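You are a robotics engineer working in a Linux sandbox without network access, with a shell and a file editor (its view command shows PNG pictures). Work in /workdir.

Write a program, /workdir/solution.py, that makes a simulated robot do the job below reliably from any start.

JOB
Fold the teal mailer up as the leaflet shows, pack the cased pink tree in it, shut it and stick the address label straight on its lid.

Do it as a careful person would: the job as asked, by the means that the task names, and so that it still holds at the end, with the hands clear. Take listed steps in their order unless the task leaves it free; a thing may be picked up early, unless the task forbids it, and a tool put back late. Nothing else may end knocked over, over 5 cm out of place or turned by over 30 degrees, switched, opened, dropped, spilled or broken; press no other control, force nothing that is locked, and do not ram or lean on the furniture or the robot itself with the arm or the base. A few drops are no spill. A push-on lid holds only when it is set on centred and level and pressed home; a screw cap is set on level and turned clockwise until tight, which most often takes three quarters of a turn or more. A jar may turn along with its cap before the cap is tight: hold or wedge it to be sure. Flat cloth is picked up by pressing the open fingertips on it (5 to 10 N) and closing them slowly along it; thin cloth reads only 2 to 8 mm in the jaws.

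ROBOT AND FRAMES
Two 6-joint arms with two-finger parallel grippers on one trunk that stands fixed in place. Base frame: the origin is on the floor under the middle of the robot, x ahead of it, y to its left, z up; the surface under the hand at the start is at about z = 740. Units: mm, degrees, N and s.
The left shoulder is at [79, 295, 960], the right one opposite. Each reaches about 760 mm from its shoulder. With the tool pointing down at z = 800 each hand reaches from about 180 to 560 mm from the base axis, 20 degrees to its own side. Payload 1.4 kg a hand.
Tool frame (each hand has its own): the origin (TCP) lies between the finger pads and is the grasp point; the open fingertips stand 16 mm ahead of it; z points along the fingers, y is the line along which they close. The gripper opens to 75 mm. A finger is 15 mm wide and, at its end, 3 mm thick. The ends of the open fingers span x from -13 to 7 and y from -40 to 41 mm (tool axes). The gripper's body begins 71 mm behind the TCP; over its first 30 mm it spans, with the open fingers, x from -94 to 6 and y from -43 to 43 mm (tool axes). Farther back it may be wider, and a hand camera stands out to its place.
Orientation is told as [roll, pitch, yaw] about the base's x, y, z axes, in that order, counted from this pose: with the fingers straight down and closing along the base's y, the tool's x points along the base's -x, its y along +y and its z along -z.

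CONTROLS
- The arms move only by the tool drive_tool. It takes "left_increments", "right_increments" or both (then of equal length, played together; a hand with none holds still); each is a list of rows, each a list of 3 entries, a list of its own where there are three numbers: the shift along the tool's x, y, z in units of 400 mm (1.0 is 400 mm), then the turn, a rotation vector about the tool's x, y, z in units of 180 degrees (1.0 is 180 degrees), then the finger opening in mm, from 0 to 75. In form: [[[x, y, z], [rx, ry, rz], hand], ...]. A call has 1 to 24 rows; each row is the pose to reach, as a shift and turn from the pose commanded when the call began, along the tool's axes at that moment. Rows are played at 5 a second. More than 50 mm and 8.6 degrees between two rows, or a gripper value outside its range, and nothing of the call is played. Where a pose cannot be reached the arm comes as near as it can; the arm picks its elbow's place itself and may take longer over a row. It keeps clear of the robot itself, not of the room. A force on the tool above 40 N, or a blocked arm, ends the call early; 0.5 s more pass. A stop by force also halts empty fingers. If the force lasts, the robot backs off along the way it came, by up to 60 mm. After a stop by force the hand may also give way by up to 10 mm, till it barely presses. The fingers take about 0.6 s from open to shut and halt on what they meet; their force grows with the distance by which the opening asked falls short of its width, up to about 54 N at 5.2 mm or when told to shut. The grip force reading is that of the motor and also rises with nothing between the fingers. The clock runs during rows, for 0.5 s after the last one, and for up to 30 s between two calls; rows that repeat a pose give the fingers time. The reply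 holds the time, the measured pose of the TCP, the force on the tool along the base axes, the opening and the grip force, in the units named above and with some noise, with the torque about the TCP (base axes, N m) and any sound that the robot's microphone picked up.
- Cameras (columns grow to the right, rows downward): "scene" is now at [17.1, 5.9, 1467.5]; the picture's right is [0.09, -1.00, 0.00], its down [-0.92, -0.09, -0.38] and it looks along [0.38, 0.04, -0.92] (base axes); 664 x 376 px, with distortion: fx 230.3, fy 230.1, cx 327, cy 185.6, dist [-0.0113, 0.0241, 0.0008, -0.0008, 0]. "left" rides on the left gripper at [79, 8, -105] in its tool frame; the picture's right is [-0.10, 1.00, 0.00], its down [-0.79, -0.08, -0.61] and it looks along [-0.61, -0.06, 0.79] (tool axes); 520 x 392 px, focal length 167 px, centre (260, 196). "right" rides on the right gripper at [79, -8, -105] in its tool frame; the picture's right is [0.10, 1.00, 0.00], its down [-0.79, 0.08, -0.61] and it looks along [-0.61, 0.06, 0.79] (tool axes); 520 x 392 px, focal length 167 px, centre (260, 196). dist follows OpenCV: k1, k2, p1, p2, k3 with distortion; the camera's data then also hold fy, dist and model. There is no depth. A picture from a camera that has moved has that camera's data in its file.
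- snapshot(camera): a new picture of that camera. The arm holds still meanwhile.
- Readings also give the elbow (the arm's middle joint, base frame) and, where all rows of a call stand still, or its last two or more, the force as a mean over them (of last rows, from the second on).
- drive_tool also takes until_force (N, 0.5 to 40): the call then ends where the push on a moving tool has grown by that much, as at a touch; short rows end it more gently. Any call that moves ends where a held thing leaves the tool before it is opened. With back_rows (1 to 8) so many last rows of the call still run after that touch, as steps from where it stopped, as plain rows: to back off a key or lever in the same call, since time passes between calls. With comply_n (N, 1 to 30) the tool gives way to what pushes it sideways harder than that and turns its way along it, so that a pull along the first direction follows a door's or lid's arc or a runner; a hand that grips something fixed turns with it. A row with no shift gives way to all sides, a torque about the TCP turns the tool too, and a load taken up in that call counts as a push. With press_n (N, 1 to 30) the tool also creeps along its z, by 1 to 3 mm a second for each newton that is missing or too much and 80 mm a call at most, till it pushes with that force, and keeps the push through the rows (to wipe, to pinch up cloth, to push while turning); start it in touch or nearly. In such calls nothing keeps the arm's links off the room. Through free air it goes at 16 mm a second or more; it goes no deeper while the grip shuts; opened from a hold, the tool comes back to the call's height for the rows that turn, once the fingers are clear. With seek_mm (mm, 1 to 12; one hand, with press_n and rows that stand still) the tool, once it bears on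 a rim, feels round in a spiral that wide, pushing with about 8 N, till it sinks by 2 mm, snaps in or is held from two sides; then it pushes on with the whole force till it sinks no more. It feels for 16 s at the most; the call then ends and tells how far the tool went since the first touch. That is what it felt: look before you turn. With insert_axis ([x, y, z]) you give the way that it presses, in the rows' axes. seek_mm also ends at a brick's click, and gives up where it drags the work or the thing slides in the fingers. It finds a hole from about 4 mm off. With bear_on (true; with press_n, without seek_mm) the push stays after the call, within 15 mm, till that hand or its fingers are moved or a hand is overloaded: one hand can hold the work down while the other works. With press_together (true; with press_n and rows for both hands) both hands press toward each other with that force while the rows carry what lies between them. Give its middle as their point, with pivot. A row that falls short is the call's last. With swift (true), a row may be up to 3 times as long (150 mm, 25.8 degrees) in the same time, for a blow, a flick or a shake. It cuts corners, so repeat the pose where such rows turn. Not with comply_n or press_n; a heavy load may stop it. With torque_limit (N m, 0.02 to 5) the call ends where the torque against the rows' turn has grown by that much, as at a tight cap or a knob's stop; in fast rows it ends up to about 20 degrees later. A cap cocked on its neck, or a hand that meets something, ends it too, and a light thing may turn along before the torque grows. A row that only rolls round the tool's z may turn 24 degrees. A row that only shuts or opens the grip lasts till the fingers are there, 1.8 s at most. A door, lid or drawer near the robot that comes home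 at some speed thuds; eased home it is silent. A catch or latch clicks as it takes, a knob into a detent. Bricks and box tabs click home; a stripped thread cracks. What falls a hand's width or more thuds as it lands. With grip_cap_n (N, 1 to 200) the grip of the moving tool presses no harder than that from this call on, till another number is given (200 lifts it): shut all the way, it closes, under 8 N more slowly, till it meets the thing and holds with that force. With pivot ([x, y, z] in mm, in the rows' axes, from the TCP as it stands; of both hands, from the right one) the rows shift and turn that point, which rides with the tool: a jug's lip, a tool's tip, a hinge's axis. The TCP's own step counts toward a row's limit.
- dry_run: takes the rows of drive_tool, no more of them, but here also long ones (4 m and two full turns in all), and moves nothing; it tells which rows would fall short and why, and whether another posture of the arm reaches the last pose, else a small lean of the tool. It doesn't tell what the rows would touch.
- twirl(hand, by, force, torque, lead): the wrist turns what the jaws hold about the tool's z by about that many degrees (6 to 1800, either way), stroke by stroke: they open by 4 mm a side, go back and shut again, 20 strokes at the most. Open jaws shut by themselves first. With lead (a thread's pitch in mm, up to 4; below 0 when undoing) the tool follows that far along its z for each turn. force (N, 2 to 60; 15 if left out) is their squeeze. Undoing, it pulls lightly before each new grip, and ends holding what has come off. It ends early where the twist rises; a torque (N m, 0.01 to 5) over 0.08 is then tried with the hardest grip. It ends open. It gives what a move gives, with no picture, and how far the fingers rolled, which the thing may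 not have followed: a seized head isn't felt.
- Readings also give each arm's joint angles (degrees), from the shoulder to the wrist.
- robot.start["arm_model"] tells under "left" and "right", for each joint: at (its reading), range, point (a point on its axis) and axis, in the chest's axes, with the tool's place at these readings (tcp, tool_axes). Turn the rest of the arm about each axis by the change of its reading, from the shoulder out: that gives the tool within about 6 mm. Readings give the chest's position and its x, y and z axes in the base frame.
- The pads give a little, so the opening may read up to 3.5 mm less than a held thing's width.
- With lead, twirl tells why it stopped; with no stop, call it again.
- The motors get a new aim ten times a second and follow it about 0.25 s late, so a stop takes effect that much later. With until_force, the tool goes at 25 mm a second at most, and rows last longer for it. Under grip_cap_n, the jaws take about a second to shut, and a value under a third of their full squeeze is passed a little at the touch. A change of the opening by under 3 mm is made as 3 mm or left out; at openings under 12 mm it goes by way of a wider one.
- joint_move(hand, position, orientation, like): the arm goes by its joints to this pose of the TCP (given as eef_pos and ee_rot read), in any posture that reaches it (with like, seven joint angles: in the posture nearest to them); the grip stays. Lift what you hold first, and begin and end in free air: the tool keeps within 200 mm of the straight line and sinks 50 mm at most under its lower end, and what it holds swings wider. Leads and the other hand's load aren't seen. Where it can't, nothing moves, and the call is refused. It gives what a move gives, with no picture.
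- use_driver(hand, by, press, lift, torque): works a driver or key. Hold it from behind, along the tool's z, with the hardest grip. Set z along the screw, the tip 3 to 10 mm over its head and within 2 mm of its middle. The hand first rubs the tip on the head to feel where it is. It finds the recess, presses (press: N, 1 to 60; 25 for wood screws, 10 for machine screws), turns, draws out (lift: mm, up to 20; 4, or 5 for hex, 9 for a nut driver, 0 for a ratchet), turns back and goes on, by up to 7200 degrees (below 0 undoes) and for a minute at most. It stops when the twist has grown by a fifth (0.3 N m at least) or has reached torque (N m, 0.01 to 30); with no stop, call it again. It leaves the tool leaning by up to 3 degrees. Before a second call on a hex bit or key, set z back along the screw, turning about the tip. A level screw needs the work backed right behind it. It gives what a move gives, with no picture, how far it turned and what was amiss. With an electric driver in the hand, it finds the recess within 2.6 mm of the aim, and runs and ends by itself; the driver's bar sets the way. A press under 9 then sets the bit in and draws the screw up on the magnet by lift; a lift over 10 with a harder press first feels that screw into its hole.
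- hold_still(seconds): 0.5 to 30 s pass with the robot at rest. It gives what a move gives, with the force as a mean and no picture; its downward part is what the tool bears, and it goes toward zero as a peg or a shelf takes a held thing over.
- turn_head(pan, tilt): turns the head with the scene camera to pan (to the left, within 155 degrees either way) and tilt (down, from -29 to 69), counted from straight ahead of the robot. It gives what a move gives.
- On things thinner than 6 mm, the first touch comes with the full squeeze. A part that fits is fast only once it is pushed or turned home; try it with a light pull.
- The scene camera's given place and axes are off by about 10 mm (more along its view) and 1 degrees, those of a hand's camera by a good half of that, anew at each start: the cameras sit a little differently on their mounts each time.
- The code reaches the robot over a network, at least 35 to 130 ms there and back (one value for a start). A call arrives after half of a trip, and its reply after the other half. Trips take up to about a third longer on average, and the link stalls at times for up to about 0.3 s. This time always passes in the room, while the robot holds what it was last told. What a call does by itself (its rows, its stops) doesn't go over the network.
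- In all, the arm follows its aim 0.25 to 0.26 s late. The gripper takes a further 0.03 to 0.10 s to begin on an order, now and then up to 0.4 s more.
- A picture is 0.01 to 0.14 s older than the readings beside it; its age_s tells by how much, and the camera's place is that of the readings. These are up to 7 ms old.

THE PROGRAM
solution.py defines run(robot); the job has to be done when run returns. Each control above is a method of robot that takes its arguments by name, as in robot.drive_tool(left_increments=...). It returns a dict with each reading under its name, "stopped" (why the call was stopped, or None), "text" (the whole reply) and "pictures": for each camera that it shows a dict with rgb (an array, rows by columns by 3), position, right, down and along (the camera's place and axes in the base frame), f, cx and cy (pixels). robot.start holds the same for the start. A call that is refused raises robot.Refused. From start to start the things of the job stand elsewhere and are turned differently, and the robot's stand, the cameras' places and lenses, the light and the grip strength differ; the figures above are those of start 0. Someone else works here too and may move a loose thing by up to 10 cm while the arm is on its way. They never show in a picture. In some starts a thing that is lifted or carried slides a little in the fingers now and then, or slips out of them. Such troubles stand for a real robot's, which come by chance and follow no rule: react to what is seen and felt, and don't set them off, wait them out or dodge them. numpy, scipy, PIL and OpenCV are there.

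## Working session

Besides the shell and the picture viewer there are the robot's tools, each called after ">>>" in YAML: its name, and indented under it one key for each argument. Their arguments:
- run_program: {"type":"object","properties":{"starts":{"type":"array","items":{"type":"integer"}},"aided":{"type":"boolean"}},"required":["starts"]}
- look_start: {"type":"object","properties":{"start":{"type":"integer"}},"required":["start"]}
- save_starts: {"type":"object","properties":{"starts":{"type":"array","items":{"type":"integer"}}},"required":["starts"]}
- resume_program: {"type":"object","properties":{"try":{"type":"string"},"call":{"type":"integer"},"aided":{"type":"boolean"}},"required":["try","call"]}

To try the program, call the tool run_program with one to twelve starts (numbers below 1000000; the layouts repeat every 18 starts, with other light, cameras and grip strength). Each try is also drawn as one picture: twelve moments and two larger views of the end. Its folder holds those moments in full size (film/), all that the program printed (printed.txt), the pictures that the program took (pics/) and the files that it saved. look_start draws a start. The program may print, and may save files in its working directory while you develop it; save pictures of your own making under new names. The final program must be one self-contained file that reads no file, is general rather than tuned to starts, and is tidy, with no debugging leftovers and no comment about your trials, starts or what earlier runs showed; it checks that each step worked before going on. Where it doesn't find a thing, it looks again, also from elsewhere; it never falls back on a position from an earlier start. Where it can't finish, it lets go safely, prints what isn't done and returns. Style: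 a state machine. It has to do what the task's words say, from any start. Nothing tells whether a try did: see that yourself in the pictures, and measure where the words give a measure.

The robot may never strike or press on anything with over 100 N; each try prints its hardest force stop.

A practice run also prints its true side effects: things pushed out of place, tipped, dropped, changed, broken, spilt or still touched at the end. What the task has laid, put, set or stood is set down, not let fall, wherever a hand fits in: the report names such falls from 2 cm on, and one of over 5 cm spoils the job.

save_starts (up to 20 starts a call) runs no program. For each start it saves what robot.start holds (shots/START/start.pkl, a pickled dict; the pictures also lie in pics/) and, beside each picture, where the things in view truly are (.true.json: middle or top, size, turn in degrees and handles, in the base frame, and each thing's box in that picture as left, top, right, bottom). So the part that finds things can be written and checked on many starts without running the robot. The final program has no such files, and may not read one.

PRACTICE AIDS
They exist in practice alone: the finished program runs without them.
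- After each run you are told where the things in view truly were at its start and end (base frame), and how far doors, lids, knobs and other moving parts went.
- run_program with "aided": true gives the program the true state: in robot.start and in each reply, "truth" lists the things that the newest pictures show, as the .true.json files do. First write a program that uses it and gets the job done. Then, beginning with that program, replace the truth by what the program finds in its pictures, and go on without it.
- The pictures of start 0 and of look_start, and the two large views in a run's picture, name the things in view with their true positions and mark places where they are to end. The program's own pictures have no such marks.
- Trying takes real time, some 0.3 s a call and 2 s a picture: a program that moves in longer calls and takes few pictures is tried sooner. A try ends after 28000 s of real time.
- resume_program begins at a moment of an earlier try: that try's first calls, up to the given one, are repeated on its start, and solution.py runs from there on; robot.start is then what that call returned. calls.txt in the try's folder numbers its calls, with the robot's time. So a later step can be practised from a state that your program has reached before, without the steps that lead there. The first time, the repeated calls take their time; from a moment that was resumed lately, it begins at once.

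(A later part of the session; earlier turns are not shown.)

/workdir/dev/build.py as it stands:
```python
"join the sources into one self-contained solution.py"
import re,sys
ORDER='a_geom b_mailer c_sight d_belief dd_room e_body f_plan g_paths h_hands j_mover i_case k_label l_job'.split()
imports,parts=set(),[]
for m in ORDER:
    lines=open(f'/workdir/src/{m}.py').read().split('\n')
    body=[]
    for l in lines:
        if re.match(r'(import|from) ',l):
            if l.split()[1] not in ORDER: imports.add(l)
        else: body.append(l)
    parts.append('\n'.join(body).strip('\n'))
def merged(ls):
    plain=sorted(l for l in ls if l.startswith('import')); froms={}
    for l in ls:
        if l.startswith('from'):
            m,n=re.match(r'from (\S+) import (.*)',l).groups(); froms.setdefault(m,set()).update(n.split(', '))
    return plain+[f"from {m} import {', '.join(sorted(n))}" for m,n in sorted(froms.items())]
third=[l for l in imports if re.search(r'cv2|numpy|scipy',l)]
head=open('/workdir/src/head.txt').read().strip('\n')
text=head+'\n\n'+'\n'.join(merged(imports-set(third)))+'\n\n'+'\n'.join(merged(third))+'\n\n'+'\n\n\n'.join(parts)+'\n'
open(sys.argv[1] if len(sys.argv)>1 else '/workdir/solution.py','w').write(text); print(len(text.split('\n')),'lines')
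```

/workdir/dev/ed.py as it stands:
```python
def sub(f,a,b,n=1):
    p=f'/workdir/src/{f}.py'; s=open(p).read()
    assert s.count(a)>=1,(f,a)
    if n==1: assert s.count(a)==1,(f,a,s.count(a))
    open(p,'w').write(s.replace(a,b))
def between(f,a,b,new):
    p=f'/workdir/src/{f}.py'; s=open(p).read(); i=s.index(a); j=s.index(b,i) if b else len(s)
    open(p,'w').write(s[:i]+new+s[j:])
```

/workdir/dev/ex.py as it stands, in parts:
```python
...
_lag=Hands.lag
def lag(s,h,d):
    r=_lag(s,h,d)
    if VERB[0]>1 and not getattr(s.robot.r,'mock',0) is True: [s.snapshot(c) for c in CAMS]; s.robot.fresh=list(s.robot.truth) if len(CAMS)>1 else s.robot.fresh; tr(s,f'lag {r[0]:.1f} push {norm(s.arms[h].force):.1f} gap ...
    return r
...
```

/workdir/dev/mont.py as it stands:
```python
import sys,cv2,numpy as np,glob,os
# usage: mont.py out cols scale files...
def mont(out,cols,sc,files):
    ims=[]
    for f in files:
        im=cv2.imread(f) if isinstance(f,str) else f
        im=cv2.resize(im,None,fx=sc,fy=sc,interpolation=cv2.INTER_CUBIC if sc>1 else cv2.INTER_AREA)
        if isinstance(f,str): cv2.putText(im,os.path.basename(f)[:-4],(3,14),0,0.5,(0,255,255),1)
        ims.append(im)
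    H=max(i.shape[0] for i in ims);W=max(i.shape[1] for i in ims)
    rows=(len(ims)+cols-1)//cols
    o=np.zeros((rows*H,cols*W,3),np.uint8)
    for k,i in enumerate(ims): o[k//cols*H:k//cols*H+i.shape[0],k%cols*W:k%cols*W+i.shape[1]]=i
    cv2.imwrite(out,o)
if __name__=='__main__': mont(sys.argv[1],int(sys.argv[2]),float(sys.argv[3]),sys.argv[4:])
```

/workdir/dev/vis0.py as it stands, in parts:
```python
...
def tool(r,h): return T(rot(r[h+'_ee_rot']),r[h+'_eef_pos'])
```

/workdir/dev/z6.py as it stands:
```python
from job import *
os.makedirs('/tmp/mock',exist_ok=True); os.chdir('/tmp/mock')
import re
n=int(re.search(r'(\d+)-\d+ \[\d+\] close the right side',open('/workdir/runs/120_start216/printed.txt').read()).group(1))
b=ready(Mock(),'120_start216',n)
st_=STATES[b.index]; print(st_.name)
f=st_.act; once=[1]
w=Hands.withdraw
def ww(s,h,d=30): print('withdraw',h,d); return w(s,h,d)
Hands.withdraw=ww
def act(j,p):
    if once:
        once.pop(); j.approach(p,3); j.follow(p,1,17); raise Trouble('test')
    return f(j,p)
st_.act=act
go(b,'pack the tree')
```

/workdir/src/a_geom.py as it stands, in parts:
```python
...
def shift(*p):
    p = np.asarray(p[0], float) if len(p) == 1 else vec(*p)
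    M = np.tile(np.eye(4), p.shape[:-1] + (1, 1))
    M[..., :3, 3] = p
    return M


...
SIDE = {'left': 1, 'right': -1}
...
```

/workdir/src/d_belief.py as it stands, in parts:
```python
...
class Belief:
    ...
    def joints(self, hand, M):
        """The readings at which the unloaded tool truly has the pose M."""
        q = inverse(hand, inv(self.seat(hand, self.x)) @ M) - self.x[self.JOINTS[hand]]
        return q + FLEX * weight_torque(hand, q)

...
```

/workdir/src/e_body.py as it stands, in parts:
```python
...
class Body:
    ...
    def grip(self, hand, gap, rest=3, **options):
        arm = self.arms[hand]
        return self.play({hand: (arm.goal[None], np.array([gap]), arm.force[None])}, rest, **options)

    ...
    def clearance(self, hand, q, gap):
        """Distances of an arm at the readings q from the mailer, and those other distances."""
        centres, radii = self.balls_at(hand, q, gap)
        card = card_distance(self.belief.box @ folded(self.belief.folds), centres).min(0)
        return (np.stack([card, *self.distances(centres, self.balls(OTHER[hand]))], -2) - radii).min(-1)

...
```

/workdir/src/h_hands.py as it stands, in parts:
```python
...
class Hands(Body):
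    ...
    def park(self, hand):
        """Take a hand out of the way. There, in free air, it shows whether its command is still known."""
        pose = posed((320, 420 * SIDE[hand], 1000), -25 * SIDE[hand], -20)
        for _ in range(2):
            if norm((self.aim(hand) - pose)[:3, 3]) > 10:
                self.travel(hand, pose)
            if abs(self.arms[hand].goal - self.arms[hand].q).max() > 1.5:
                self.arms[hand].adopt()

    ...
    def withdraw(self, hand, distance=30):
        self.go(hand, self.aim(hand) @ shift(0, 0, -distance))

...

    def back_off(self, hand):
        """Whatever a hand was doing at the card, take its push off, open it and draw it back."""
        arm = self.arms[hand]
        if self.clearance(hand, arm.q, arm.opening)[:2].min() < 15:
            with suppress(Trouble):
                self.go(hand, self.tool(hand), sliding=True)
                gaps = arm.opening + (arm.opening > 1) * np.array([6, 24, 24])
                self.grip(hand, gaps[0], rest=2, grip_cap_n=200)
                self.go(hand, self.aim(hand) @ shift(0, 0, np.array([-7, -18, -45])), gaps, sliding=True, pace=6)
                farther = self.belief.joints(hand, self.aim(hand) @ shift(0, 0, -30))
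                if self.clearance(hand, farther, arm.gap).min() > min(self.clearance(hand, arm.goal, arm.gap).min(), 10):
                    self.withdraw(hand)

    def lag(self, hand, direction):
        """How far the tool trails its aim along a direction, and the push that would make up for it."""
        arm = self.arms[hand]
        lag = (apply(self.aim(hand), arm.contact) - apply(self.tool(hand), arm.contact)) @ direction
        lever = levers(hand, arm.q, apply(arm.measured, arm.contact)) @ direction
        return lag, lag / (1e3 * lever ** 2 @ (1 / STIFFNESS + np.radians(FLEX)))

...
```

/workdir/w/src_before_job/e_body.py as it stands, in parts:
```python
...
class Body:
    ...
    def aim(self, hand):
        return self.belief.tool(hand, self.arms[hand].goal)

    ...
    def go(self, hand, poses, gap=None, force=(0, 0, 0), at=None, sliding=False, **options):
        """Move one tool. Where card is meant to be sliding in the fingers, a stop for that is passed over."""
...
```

View /workdir/runs/123_start242/film.png

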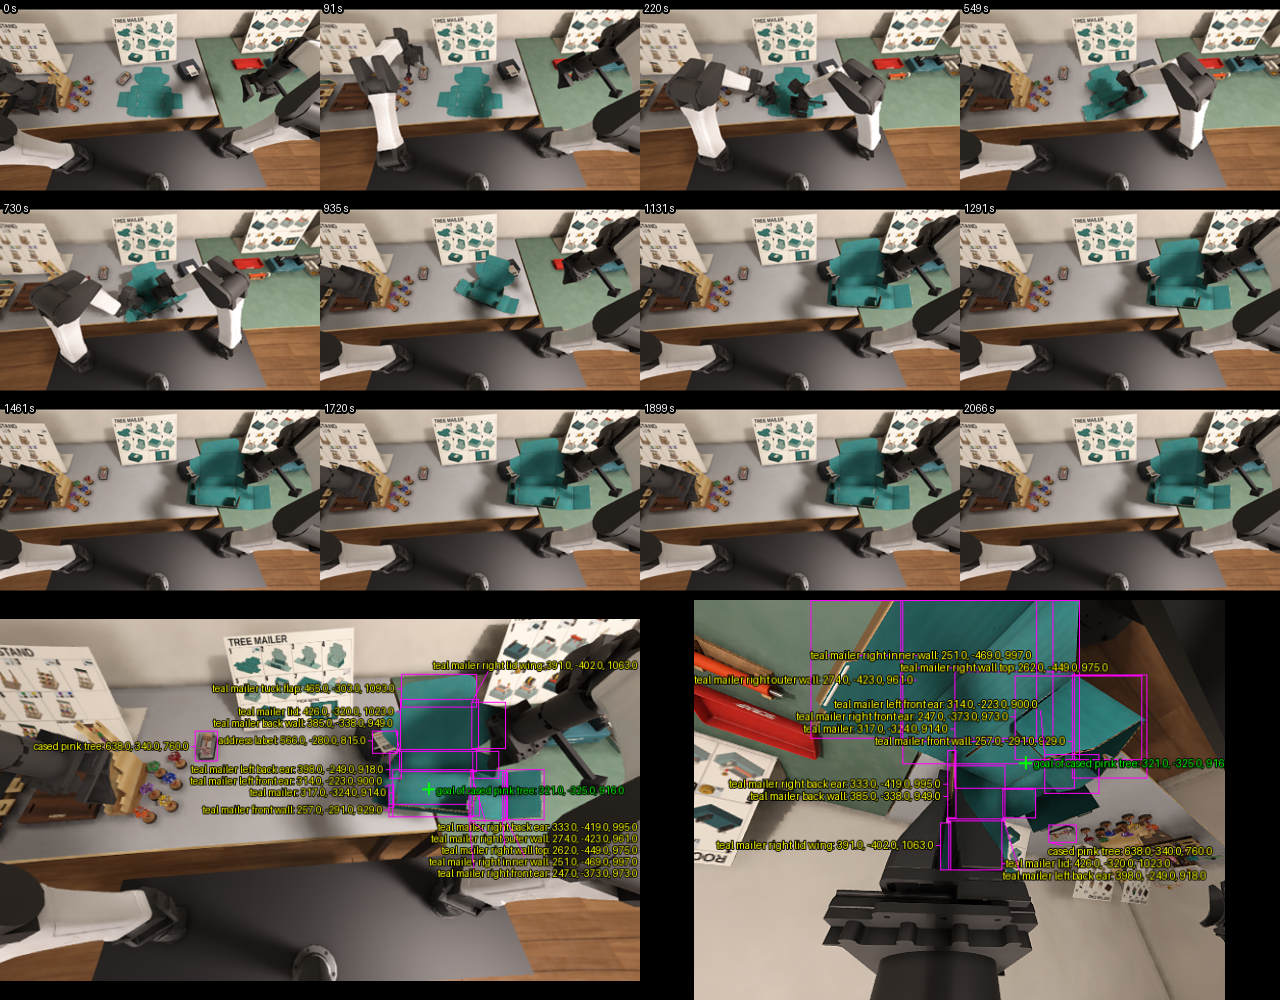

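```bash
cd /workdir; awk '$2>850 && $2<1250' runs/123_start242/calls.txt | awk '{printf "%s:%s:%s ", $1,$2,substr($4,1,1)} END{print ""}' | fold -w 200; ls runs/123_start242/pics/*.png | sed 's/.*\///; s/.png//' | awk -F_ '$1>560 && $1<730' | tr '\n' ' '; grep -n "def ear_hold" -B1 -A26 src/g_paths.py;  grep -n "def front_hold" -B1 -A14 src/g_paths.py
```

```text
463:852.4:d 464:852.5:s 465:853.7:d 466:855.1:d 467:856.3:d 468:857.9:d 469:859.7:d 470:861.2:d 471:862.6:d 472:863.8:d 473:865.1:d 474:866.3:d 475:869.9:h 476:872.3:d 477:873.3:d 478:873.4:s 479:876.
9:d 480:878.5:d 481:882.7:d 482:882.8:s 483:882.9:s 484:883.0:s 485:891.6:d 486:891.7:s 487:892.8:d 488:893.8:d 489:895.2:d 490:900.3:d 491:900.4:s 492:901.5:d 493:902.5:d 494:903.9:d 495:905.5:d 496:
907.1:d 497:908.9:d 498:910.5:d 499:912.1:d 500:913.3:d 501:914.7:d 502:915.9:d 503:919.5:h 504:922.5:d 505:923.5:d 506:923.5:s 507:928.5:d 508:930.1:d 509:934.5:d 510:934.6:s 511:934.7:s 512:934.8:s 
513:940.3:d 514:941.7:d 515:941.8:s 516:942.9:d 517:944.9:d 518:945.9:d 519:947.7:d 520:949.3:d 521:950.5:d 522:951.9:d 523:955.5:d 524:955.6:s 525:956.8:d 526:957.8:d 527:958.8:d 528:959.8:d 529:960.
8:d 530:961.8:d 531:961.8:s 532:964.0:d 533:965.2:d 534:966.2:d 535:967.2:d 536:968.6:d 537:973.8:d 538:984.4:h 539:986.4:d 540:987.6:d 541:988.5:d 542:990.0:d 543:991.1:d 544:992.9:d 545:994.5:d 546:
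995.9:d 547:996.0:s 548:1001.6:d 549:1002.8:d 550:1004.7:d 551:1005.9:d 552:1009.1:d 553:1009.1:s 554:1009.3:s 555:1009.4:s 556:1019.1:d 557:1019.2:s 558:1021.4:d 559:1023.4:d 560:1024.4:d 561:1026.4:
d 562:1029.4:d 563:1030.4:d 564:1031.2:d 565:1032.5:d 566:1033.7:d 567:1037.2:d 568:1037.2:s 569:1037.4:s 570:1037.5:s 571:1041.4:d 572:1041.5:s 573:1042.7:d 574:1044.5:d 575:1045.5:d 576:1047.5:d 577
:1051.1:d 578:1052.7:d 579:1052.8:s 580:1053.9:d 581:1055.7:d 582:1056.7:d 583:1057.7:d 584:1058.9:d 585:1060.5:d 586:1061.7:d 587:1062.9:d 588:1064.1:d 589:1066.5:d 590:1067.7:d 591:1067.8:s 592:1070
.4:d 593:1071.4:d 594:1072.6:d 595:1073.8:d 596:1075.0:d 597:1076.2:d 598:1077.4:d 599:1078.8:d 600:1080.1:d 601:1081.3:d 602:1083.7:d 603:1084.7:d 604:1087.9:d 605:1092.5:d 606:1092.6:s 607:1092.7:s 
608:1092.8:s 609:1113.0:d 610:1113.1:s 611:1115.1:d 612:1123.1:d 613:1123.2:s 614:1125.2:d 615:1131.3:s 616:1131.5:s 617:1131.6:s 618:1150.2:d 619:1150.3:s 620:1152.3:d 621:1160.5:d 622:1160.6:s 623:1
162.6:d 624:1169.3:s 625:1169.4:s 626:1169.5:s 627:1191.9:d 628:1192.0:s 629:1194.0:d 630:1203.8:d 631:1203.9:s 632:1206.0:d 633:1211.8:s 634:1212.0:s 635:1212.1:s 636:1233.1:d 637:1233.2:s 638:1235.3
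:d 639:1243.4:d 640:1243.4:s 641:1245.5:d 
563_right 572_left 579_left 596_left 602_scene 603_left 604_right 606_right 617_scene 618_left 619_right 621_right 628_left 640_left 656_scene 657_left 658_right 660_left 663_right 665_scene 666_left 667_right 669_left 672_right 674_scene 675_left 676_right 678_left 681_right 683_scene 684_left 685_right 687_left 690_right 692_scene 693_left 694_right 696_left 699_right 701_scene 702_left 703_right 705_left 708_right 710_scene 711_left 712_right 714_left 717_right 719_scene 720_left 721_right 723_left 726_right 728_scene 729_left 271-@renewable
272:def ear_hold(folds, sweep):
273-    """The hand takes a back ear from above and sets it on the bottom, which brings the back wall upright."""
274-    flip, pitch = choices((1, -1), np.arange(-64, 65, 8))
275-    upright = creased(folds, back=90)
276-    take, keep = (frame_of('left back ear', state) @ posed(vec(90, 118, CARD / 2), -90 * flip, pitch, -90 * flip)
277-                  for state in (folds, upright))
278-    return Path([(take @ shift(0, 0, -45), 26, folds), (take, 26, folds), (keep, 3, upright)],
279-                ['left back ear'], press=9, sweep=sweep, contact=PAD)
280-
281-
282-def side_hold(folds, sweep):
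283-    """A side only closes over ears that lie level, so a back wall that leans out has to be held up."""
284-    return (ear_hold if folds[INDEX['back']] < 81 else front_hold)(folds, sweep)
285-
286-
287-def rim_hold(folds, sweep):
288-    """A fingertip presses on the top of a closed side."""
289-    return hold_path(folds, grid((-35, 0, 30), [85], [WALL]), SIDE_PANELS, 12, sweep=sweep)
290-
291-
292-def fingertip_hold(folds, sweep, gap=0, press=15):
293-    """Fingertips press on a panel that lies flat. Only spread ones keep the mailer from turning."""
294-    points, moves = [(0, -45, CARD), (0, 45, CARD)], sweep.moves
295-    for side, s in SIDE.items():
296-        if folds[INDEX[f'{side} outer']] < 8 and not moves[INDEX[f'{side} inner']]:
297-            points += [(x, y * s, CARD) for x, y in ((-20, 115), (20, 115), (0, 112), (0, 132), (-15, 137))]
298-    touching = [p.name for p, m, angle in zip(PANELS, moves, folds)
265-
266:def front_hold(folds, sweep):
267-    if folds[INDEX['front']] > 60 and not sweep.moves[INDEX['front']]:
268-        return handle_path(folds, press=9, sweep=sweep)
269-
270-
271-@renewable
272-def ear_hold(folds, sweep):
273-    """The hand takes a back ear from above and sets it on the bottom, which brings the back wall upright."""
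274-    flip, pitch = choices((1, -1), np.arange(-64, 65, 8))
275-    upright = creased(folds, back=90)
276-    take, keep = (frame_of('left back ear', state) @ posed(vec(90, 118, CARD / 2), -90 * flip, pitch, -90 * flip)
277-                  for state in (folds, upright))
278-    return Path([(take @ shift(0, 0, -45), 26, folds), (take, 26, folds), (keep, 3, upright)],
279-                ['left back ear'], press=9, sweep=sweep, contact=PAD)
280-
```

```bash
cd /workdir; python3 w/mont.py 123_start242 w/m1.png 617_scene 621_right 628_left 640_left 656_scene 658_right; grep -n "def holds_label" -A14 src/k_label.py; grep -n "def lay_label" -A32 src/k_label.py; grep -n "def take_label" -A18 src/k_label.py
```

```text
64:    def holds_label(self):
65-        return self.carrier is not None and 0.1 < self.arms[self.carrier.hand].opening < 1.5
66-
67-    def take_label(self, plan):
68-        """The jaws may jolt the arm to a stop as they meet the label, and have it all the same."""
69-        hand = plan.hand
70-        self.travel(hand, plan.poses[0], plan.path.gaps[0])
71-        self.settle(hand)
72-        self.follow(plan, 1, 2, pace=6, rest=1)
73-        self.follow(plan, 2, 4, sliding=True, pace=4, rest=1)
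74-        self.carrier = plan
75-        with suppress(Trouble):
76-            self.grip(hand, 0, rest=4, grip_cap_n=20)
77-        self.follow(plan, 4, 5, sliding=True, pace=5)
78-
79:    def lay_label(self, plan):
80-        """The other hand, if it can, pins the label down while the fingers are drawn off its glue."""
81-        hand, other = plan.hand, OTHER[plan.hand]
82-        self.travel(hand, plan.poses[5])
83-        self.look(hand)
84-        self.settle(hand, plan.poses[6])
85-        self.follow(plan, 7, 11, sliding=True, pace=4, rest=1)
86-        path = hold_path(self.belief.folds, apply(STUCK, grid((10, 22), [0], [0])), ['lid'], press=6)
87-        pin = Plan(self, other, 'left', path, self.belief.box, joined(plan.balls()[10:]))
88-        try:
89-            if pin.slack > -2:
90-                self.hold(pin)
91-        finally:
92-            self.follow(plan, 11, 12, sliding=True, rest=2, grip_cap_n=200)
93-            for i in (12, 13):
94-                self.follow(plan, i, i + 1, sliding=True, pace=4, rest=1)
95-        if pin.slack > -2:
96-            self.leave(pin)
97-
98-    def dab(self, plan):
99-        self.approach(plan)
100-        for up, down in zip(plan.poses[::2], plan.poses[1::2]):
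101-            self.go(plan.hand, [up, down, down], force=np.outer((0, 0, 1), pressing(plan.path.press)), pace=8, rest=2)
102-            self.go(plan.hand, [down, up], pace=8)
103-        self.withdraw(plan.hand)
67:    def take_label(self, plan):
68-        """The jaws may jolt the arm to a stop as they meet the label, and have it all the same."""
69-        hand = plan.hand
70-        self.travel(hand, plan.poses[0], plan.path.gaps[0])
71-        self.settle(hand)
72-        self.follow(plan, 1, 2, pace=6, rest=1)
73-        self.follow(plan, 2, 4, sliding=True, pace=4, rest=1)
74-        self.carrier = plan
75-        with suppress(Trouble):
76-            self.grip(hand, 0, rest=4, grip_cap_n=20)
77-        self.follow(plan, 4, 5, sliding=True, pace=5)
78-
79-    def lay_label(self, plan):
80-        """The other hand, if it can, pins the label down while the fingers are drawn off its glue."""
81-        hand, other = plan.hand, OTHER[plan.hand]
82-        self.travel(hand, plan.poses[5])
83-        self.look(hand)
84-        self.settle(hand, plan.poses[6])
85-        self.follow(plan, 7, 11, sliding=True, pace=4, rest=1)
```

View /workdir/w/m1.png

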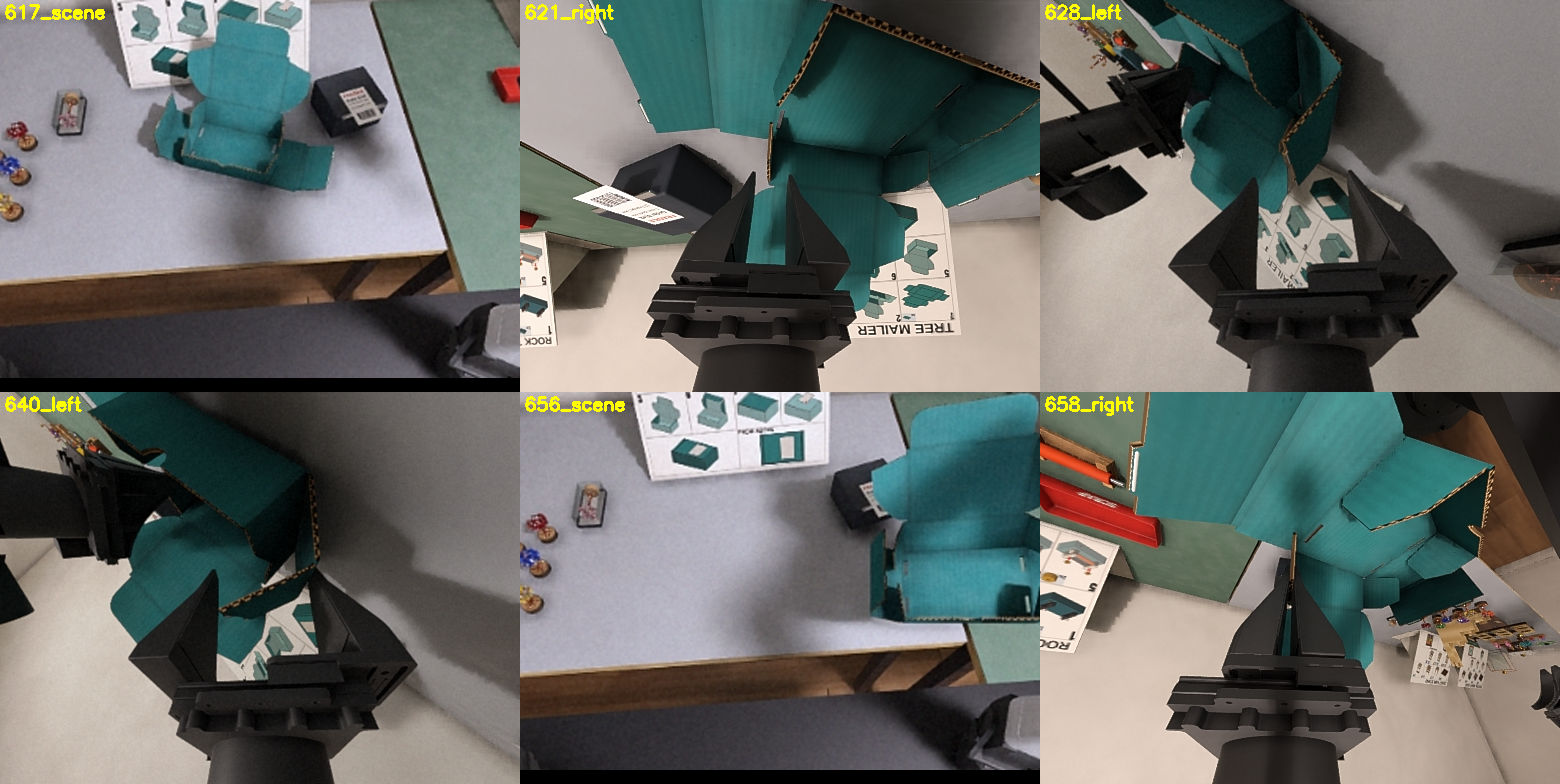

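```bash
cd /workdir; export OMP_NUM_THREADS=1 OPENBLAS_NUM_THREADS=1
echo "card:"; cat runs/1{19,20}_start*/log.txt | grep -E "tighten|take_card|steer|reach<close" | grep -o "gap 0>[0-9.]*" | cut -d'>' -f2 | sort -n | uniq -c | head -14 | tr '\n' ';'; echo; echo "label:"; cat runs/1{19,20}_start*/log.txt | grep -E "lay_label|take_label" | grep -o "gap 0>[0-9.]*" | cut -d'>' -f2 | sort -n | uniq -c | tr '\n' ';'; echo; echo "park with gap 0:"; cat runs/1{19,20}_start*/log.txt | grep -E "travel<park" | grep -o "gap 0>[0-9.]*" | cut -d'>' -f2 | sort -n | uniq -c | tr '\n' ';'
cd dev; cat > e124.py <<'E'
from ed import *
between('h_hands',"    def back_off(self, hand):","    def lag(",'''    def grips_card(self, hand):
        return self.arms[hand].gap < 1.5 < self.arms[hand].opening < 15

    def back_off(self, hand):
        """Whatever a hand was doing at the card, take its push off, open it and draw it back."""
        arm = self.arms[hand]
        if not self.grips_card(hand) and all(self.clearance(hand, arm.q, arm.opening)[:3] > (15, 15, 35)):
            return
        with suppress(Trouble):
            self.go(hand, self.tool(hand), sliding=True)
        gaps = arm.opening + (arm.opening > 1) * np.array([6, 24, 24])
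        with suppress(Trouble):
            self.grip(hand, gaps[0], rest=2, grip_cap_n=200)
        with suppress(Trouble):
            self.go(hand, self.aim(hand) @ shift(0, 0, np.array([-7, -18, -45])), gaps, sliding=True, pace=6)
            farther = self.belief.joints(hand, self.aim(hand) @ shift(0, 0, -30))
            if self.clearance(hand, farther, arm.gap).min() > min(self.clearance(hand, arm.goal, arm.gap).min(), 10):
                self.withdraw(hand)

''')
sub('h_hands',"""-25 * SIDE[hand], -20)
        for _ in range(2):
""","""-25 * SIDE[hand], -20)
        if self.grips_card(hand):
            self.back_off(hand)
        for _ in range(2):
""")
E
python3 e124.py; python3 z6.py 2>&1 | cut -c1-120
```

```text
card:
     82 0.0;     11 2.0;     72 2.1;     22 2.2;    173 2.3;    211 2.4;    143 2.5;     98 2.6;     80 2.7;     46 2.8;     14 2.9;      3 3.0;      2 8.6;      7 8.7;
label:
     26 0.3;     17 0.4;      7 0.5;
park with gap 0:
    104 0.0;close the right side
  use rr 12 [[0, -30, 42], [0, -30, 0]] hold front 26 4 at [398.  84.  10.] 0s
1019-1032 [17] close the right side: TROUBLE | front ?/88 back ?/85 Lfear ?/90 Lbear ?/90 Louter ?/89 Ltop ?/80 Linner ?
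close the right side: test
withdraw right 30
withdraw left 30
  use rr 7 [[0, -40, 42], [0, -40, 0]] hold front 26 4 at [398.  84.  10.] 0s
1045-1109 [17] close the right side: True | Rfear ?/90 Rbear ?/90 Router ?/90 Rtop ?/80 Rinner ?/100 | est 398 85 10 1s 
1109-1109 [18] press the right side home: True |  | est 398 85 10 0s 148M
halt 1109
```

```bash
cd /workdir/dev; export OMP_NUM_THREADS=1 OPENBLAS_NUM_THREADS=1; sed "s/raise Trouble('test')/j.belief.expect_box(shift(0,-200,0)@j.belief.box); print('before',{h:(a.gap,a.opening) for h,a in j.arms.items()}); j.recover(); print('after',{h:(a.gap,a.opening) for h,a in j.arms.items()}); raise Halt/" z6.py > z7.py; python3 z7.py 2>&1 | cut -c1-170; cd ..; python3 dev/build.py; cp solution.py w/sol_124.py; cp -r src w/src_124; python3 -m py_compile solution.py; diff w/sol_122.py solution.py; grep -n "open(\|pickle\|import os" solution.py
```

```text
close the right side
  use rr 12 [[0, -30, 42], [0, -30, 0]] hold front 26 4 at [398.  84.  10.] 0s
before {'left': (np.float64(0.0), 2.2), 'right': (np.float64(10.0), 10.0)}
withdraw right 30
withdraw left 30
after {'left': (np.float64(26.2), 26.2), 'right': (np.float64(34.0), 34.0)}
1019-1045 [17] close the right side: TROUBLE | front ?/88 back ?/85 Lfear ?/90 Lbear ?/90 Louter ?/89 Ltop ?/80 Linner ?/100 Lwing ?/4 Rfear ?/82 Rbear ?/74 Router ?/25 R
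halt 1045
3056 lines
1887a1888,1889
>         if self.grips_card(hand):
>             self.back_off(hand)
1960a1963,1965
>     def grips_card(self, hand):
>         return self.arms[hand].gap < 1.5 < self.arms[hand].opening < 15
> 
1964,1972c1969,1980
<         if self.clearance(hand, arm.q, arm.opening)[:2].min() < 15:
<             with suppress(Trouble):
<                 self.go(hand, self.tool(hand), sliding=True)
<                 gaps = arm.opening + (arm.opening > 1) * np.array([6, 24, 24])
<                 self.grip(hand, gaps[0], rest=2, grip_cap_n=200)
<                 self.go(hand, self.aim(hand) @ shift(0, 0, np.array([-7, -18, -45])), gaps, sliding=True, pace=6)
<                 farther = self.belief.joints(hand, self.aim(hand) @ shift(0, 0, -30))
<                 if self.clearance(hand, farther, arm.gap).min() > min(self.clearance(hand, arm.goal, arm.gap).min(), 10):
<                     self.withdraw(hand)
---
>         if not self.grips_card(hand) and all(self.clearance(hand, arm.q, arm.opening)[:3] > (15, 15, 35)):
>             return
>         with suppress(Trouble):
>             self.go(hand, self.tool(hand), sliding=True)
>         gaps = arm.opening + (arm.opening > 1) * np.array([6, 24, 24])
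>         with suppress(Trouble):
>             self.grip(hand, gaps[0], rest=2, grip_cap_n=200)
>         with suppress(Trouble):
>             self.go(hand, self.aim(hand) @ shift(0, 0, np.array([-7, -18, -45])), gaps, sliding=True, pace=6)
>             farther = self.belief.joints(hand, self.aim(hand) @ shift(0, 0, -30))
>             if self.clearance(hand, farther, arm.gap).min() > min(self.clearance(hand, arm.goal, arm.gap).min(), 10):
>                 self.withdraw(hand)
```

```bash
cd /workdir; python3 -c "
import cv2,numpy as np
r=[]
for s in (240,241,245):
    im=cv2.imread(f'runs/123_start{s}/film.png'); r.append(im[400:1000])
cv2.imwrite('w/c.png',np.vstack(r))"
```

```text
(no output)
```

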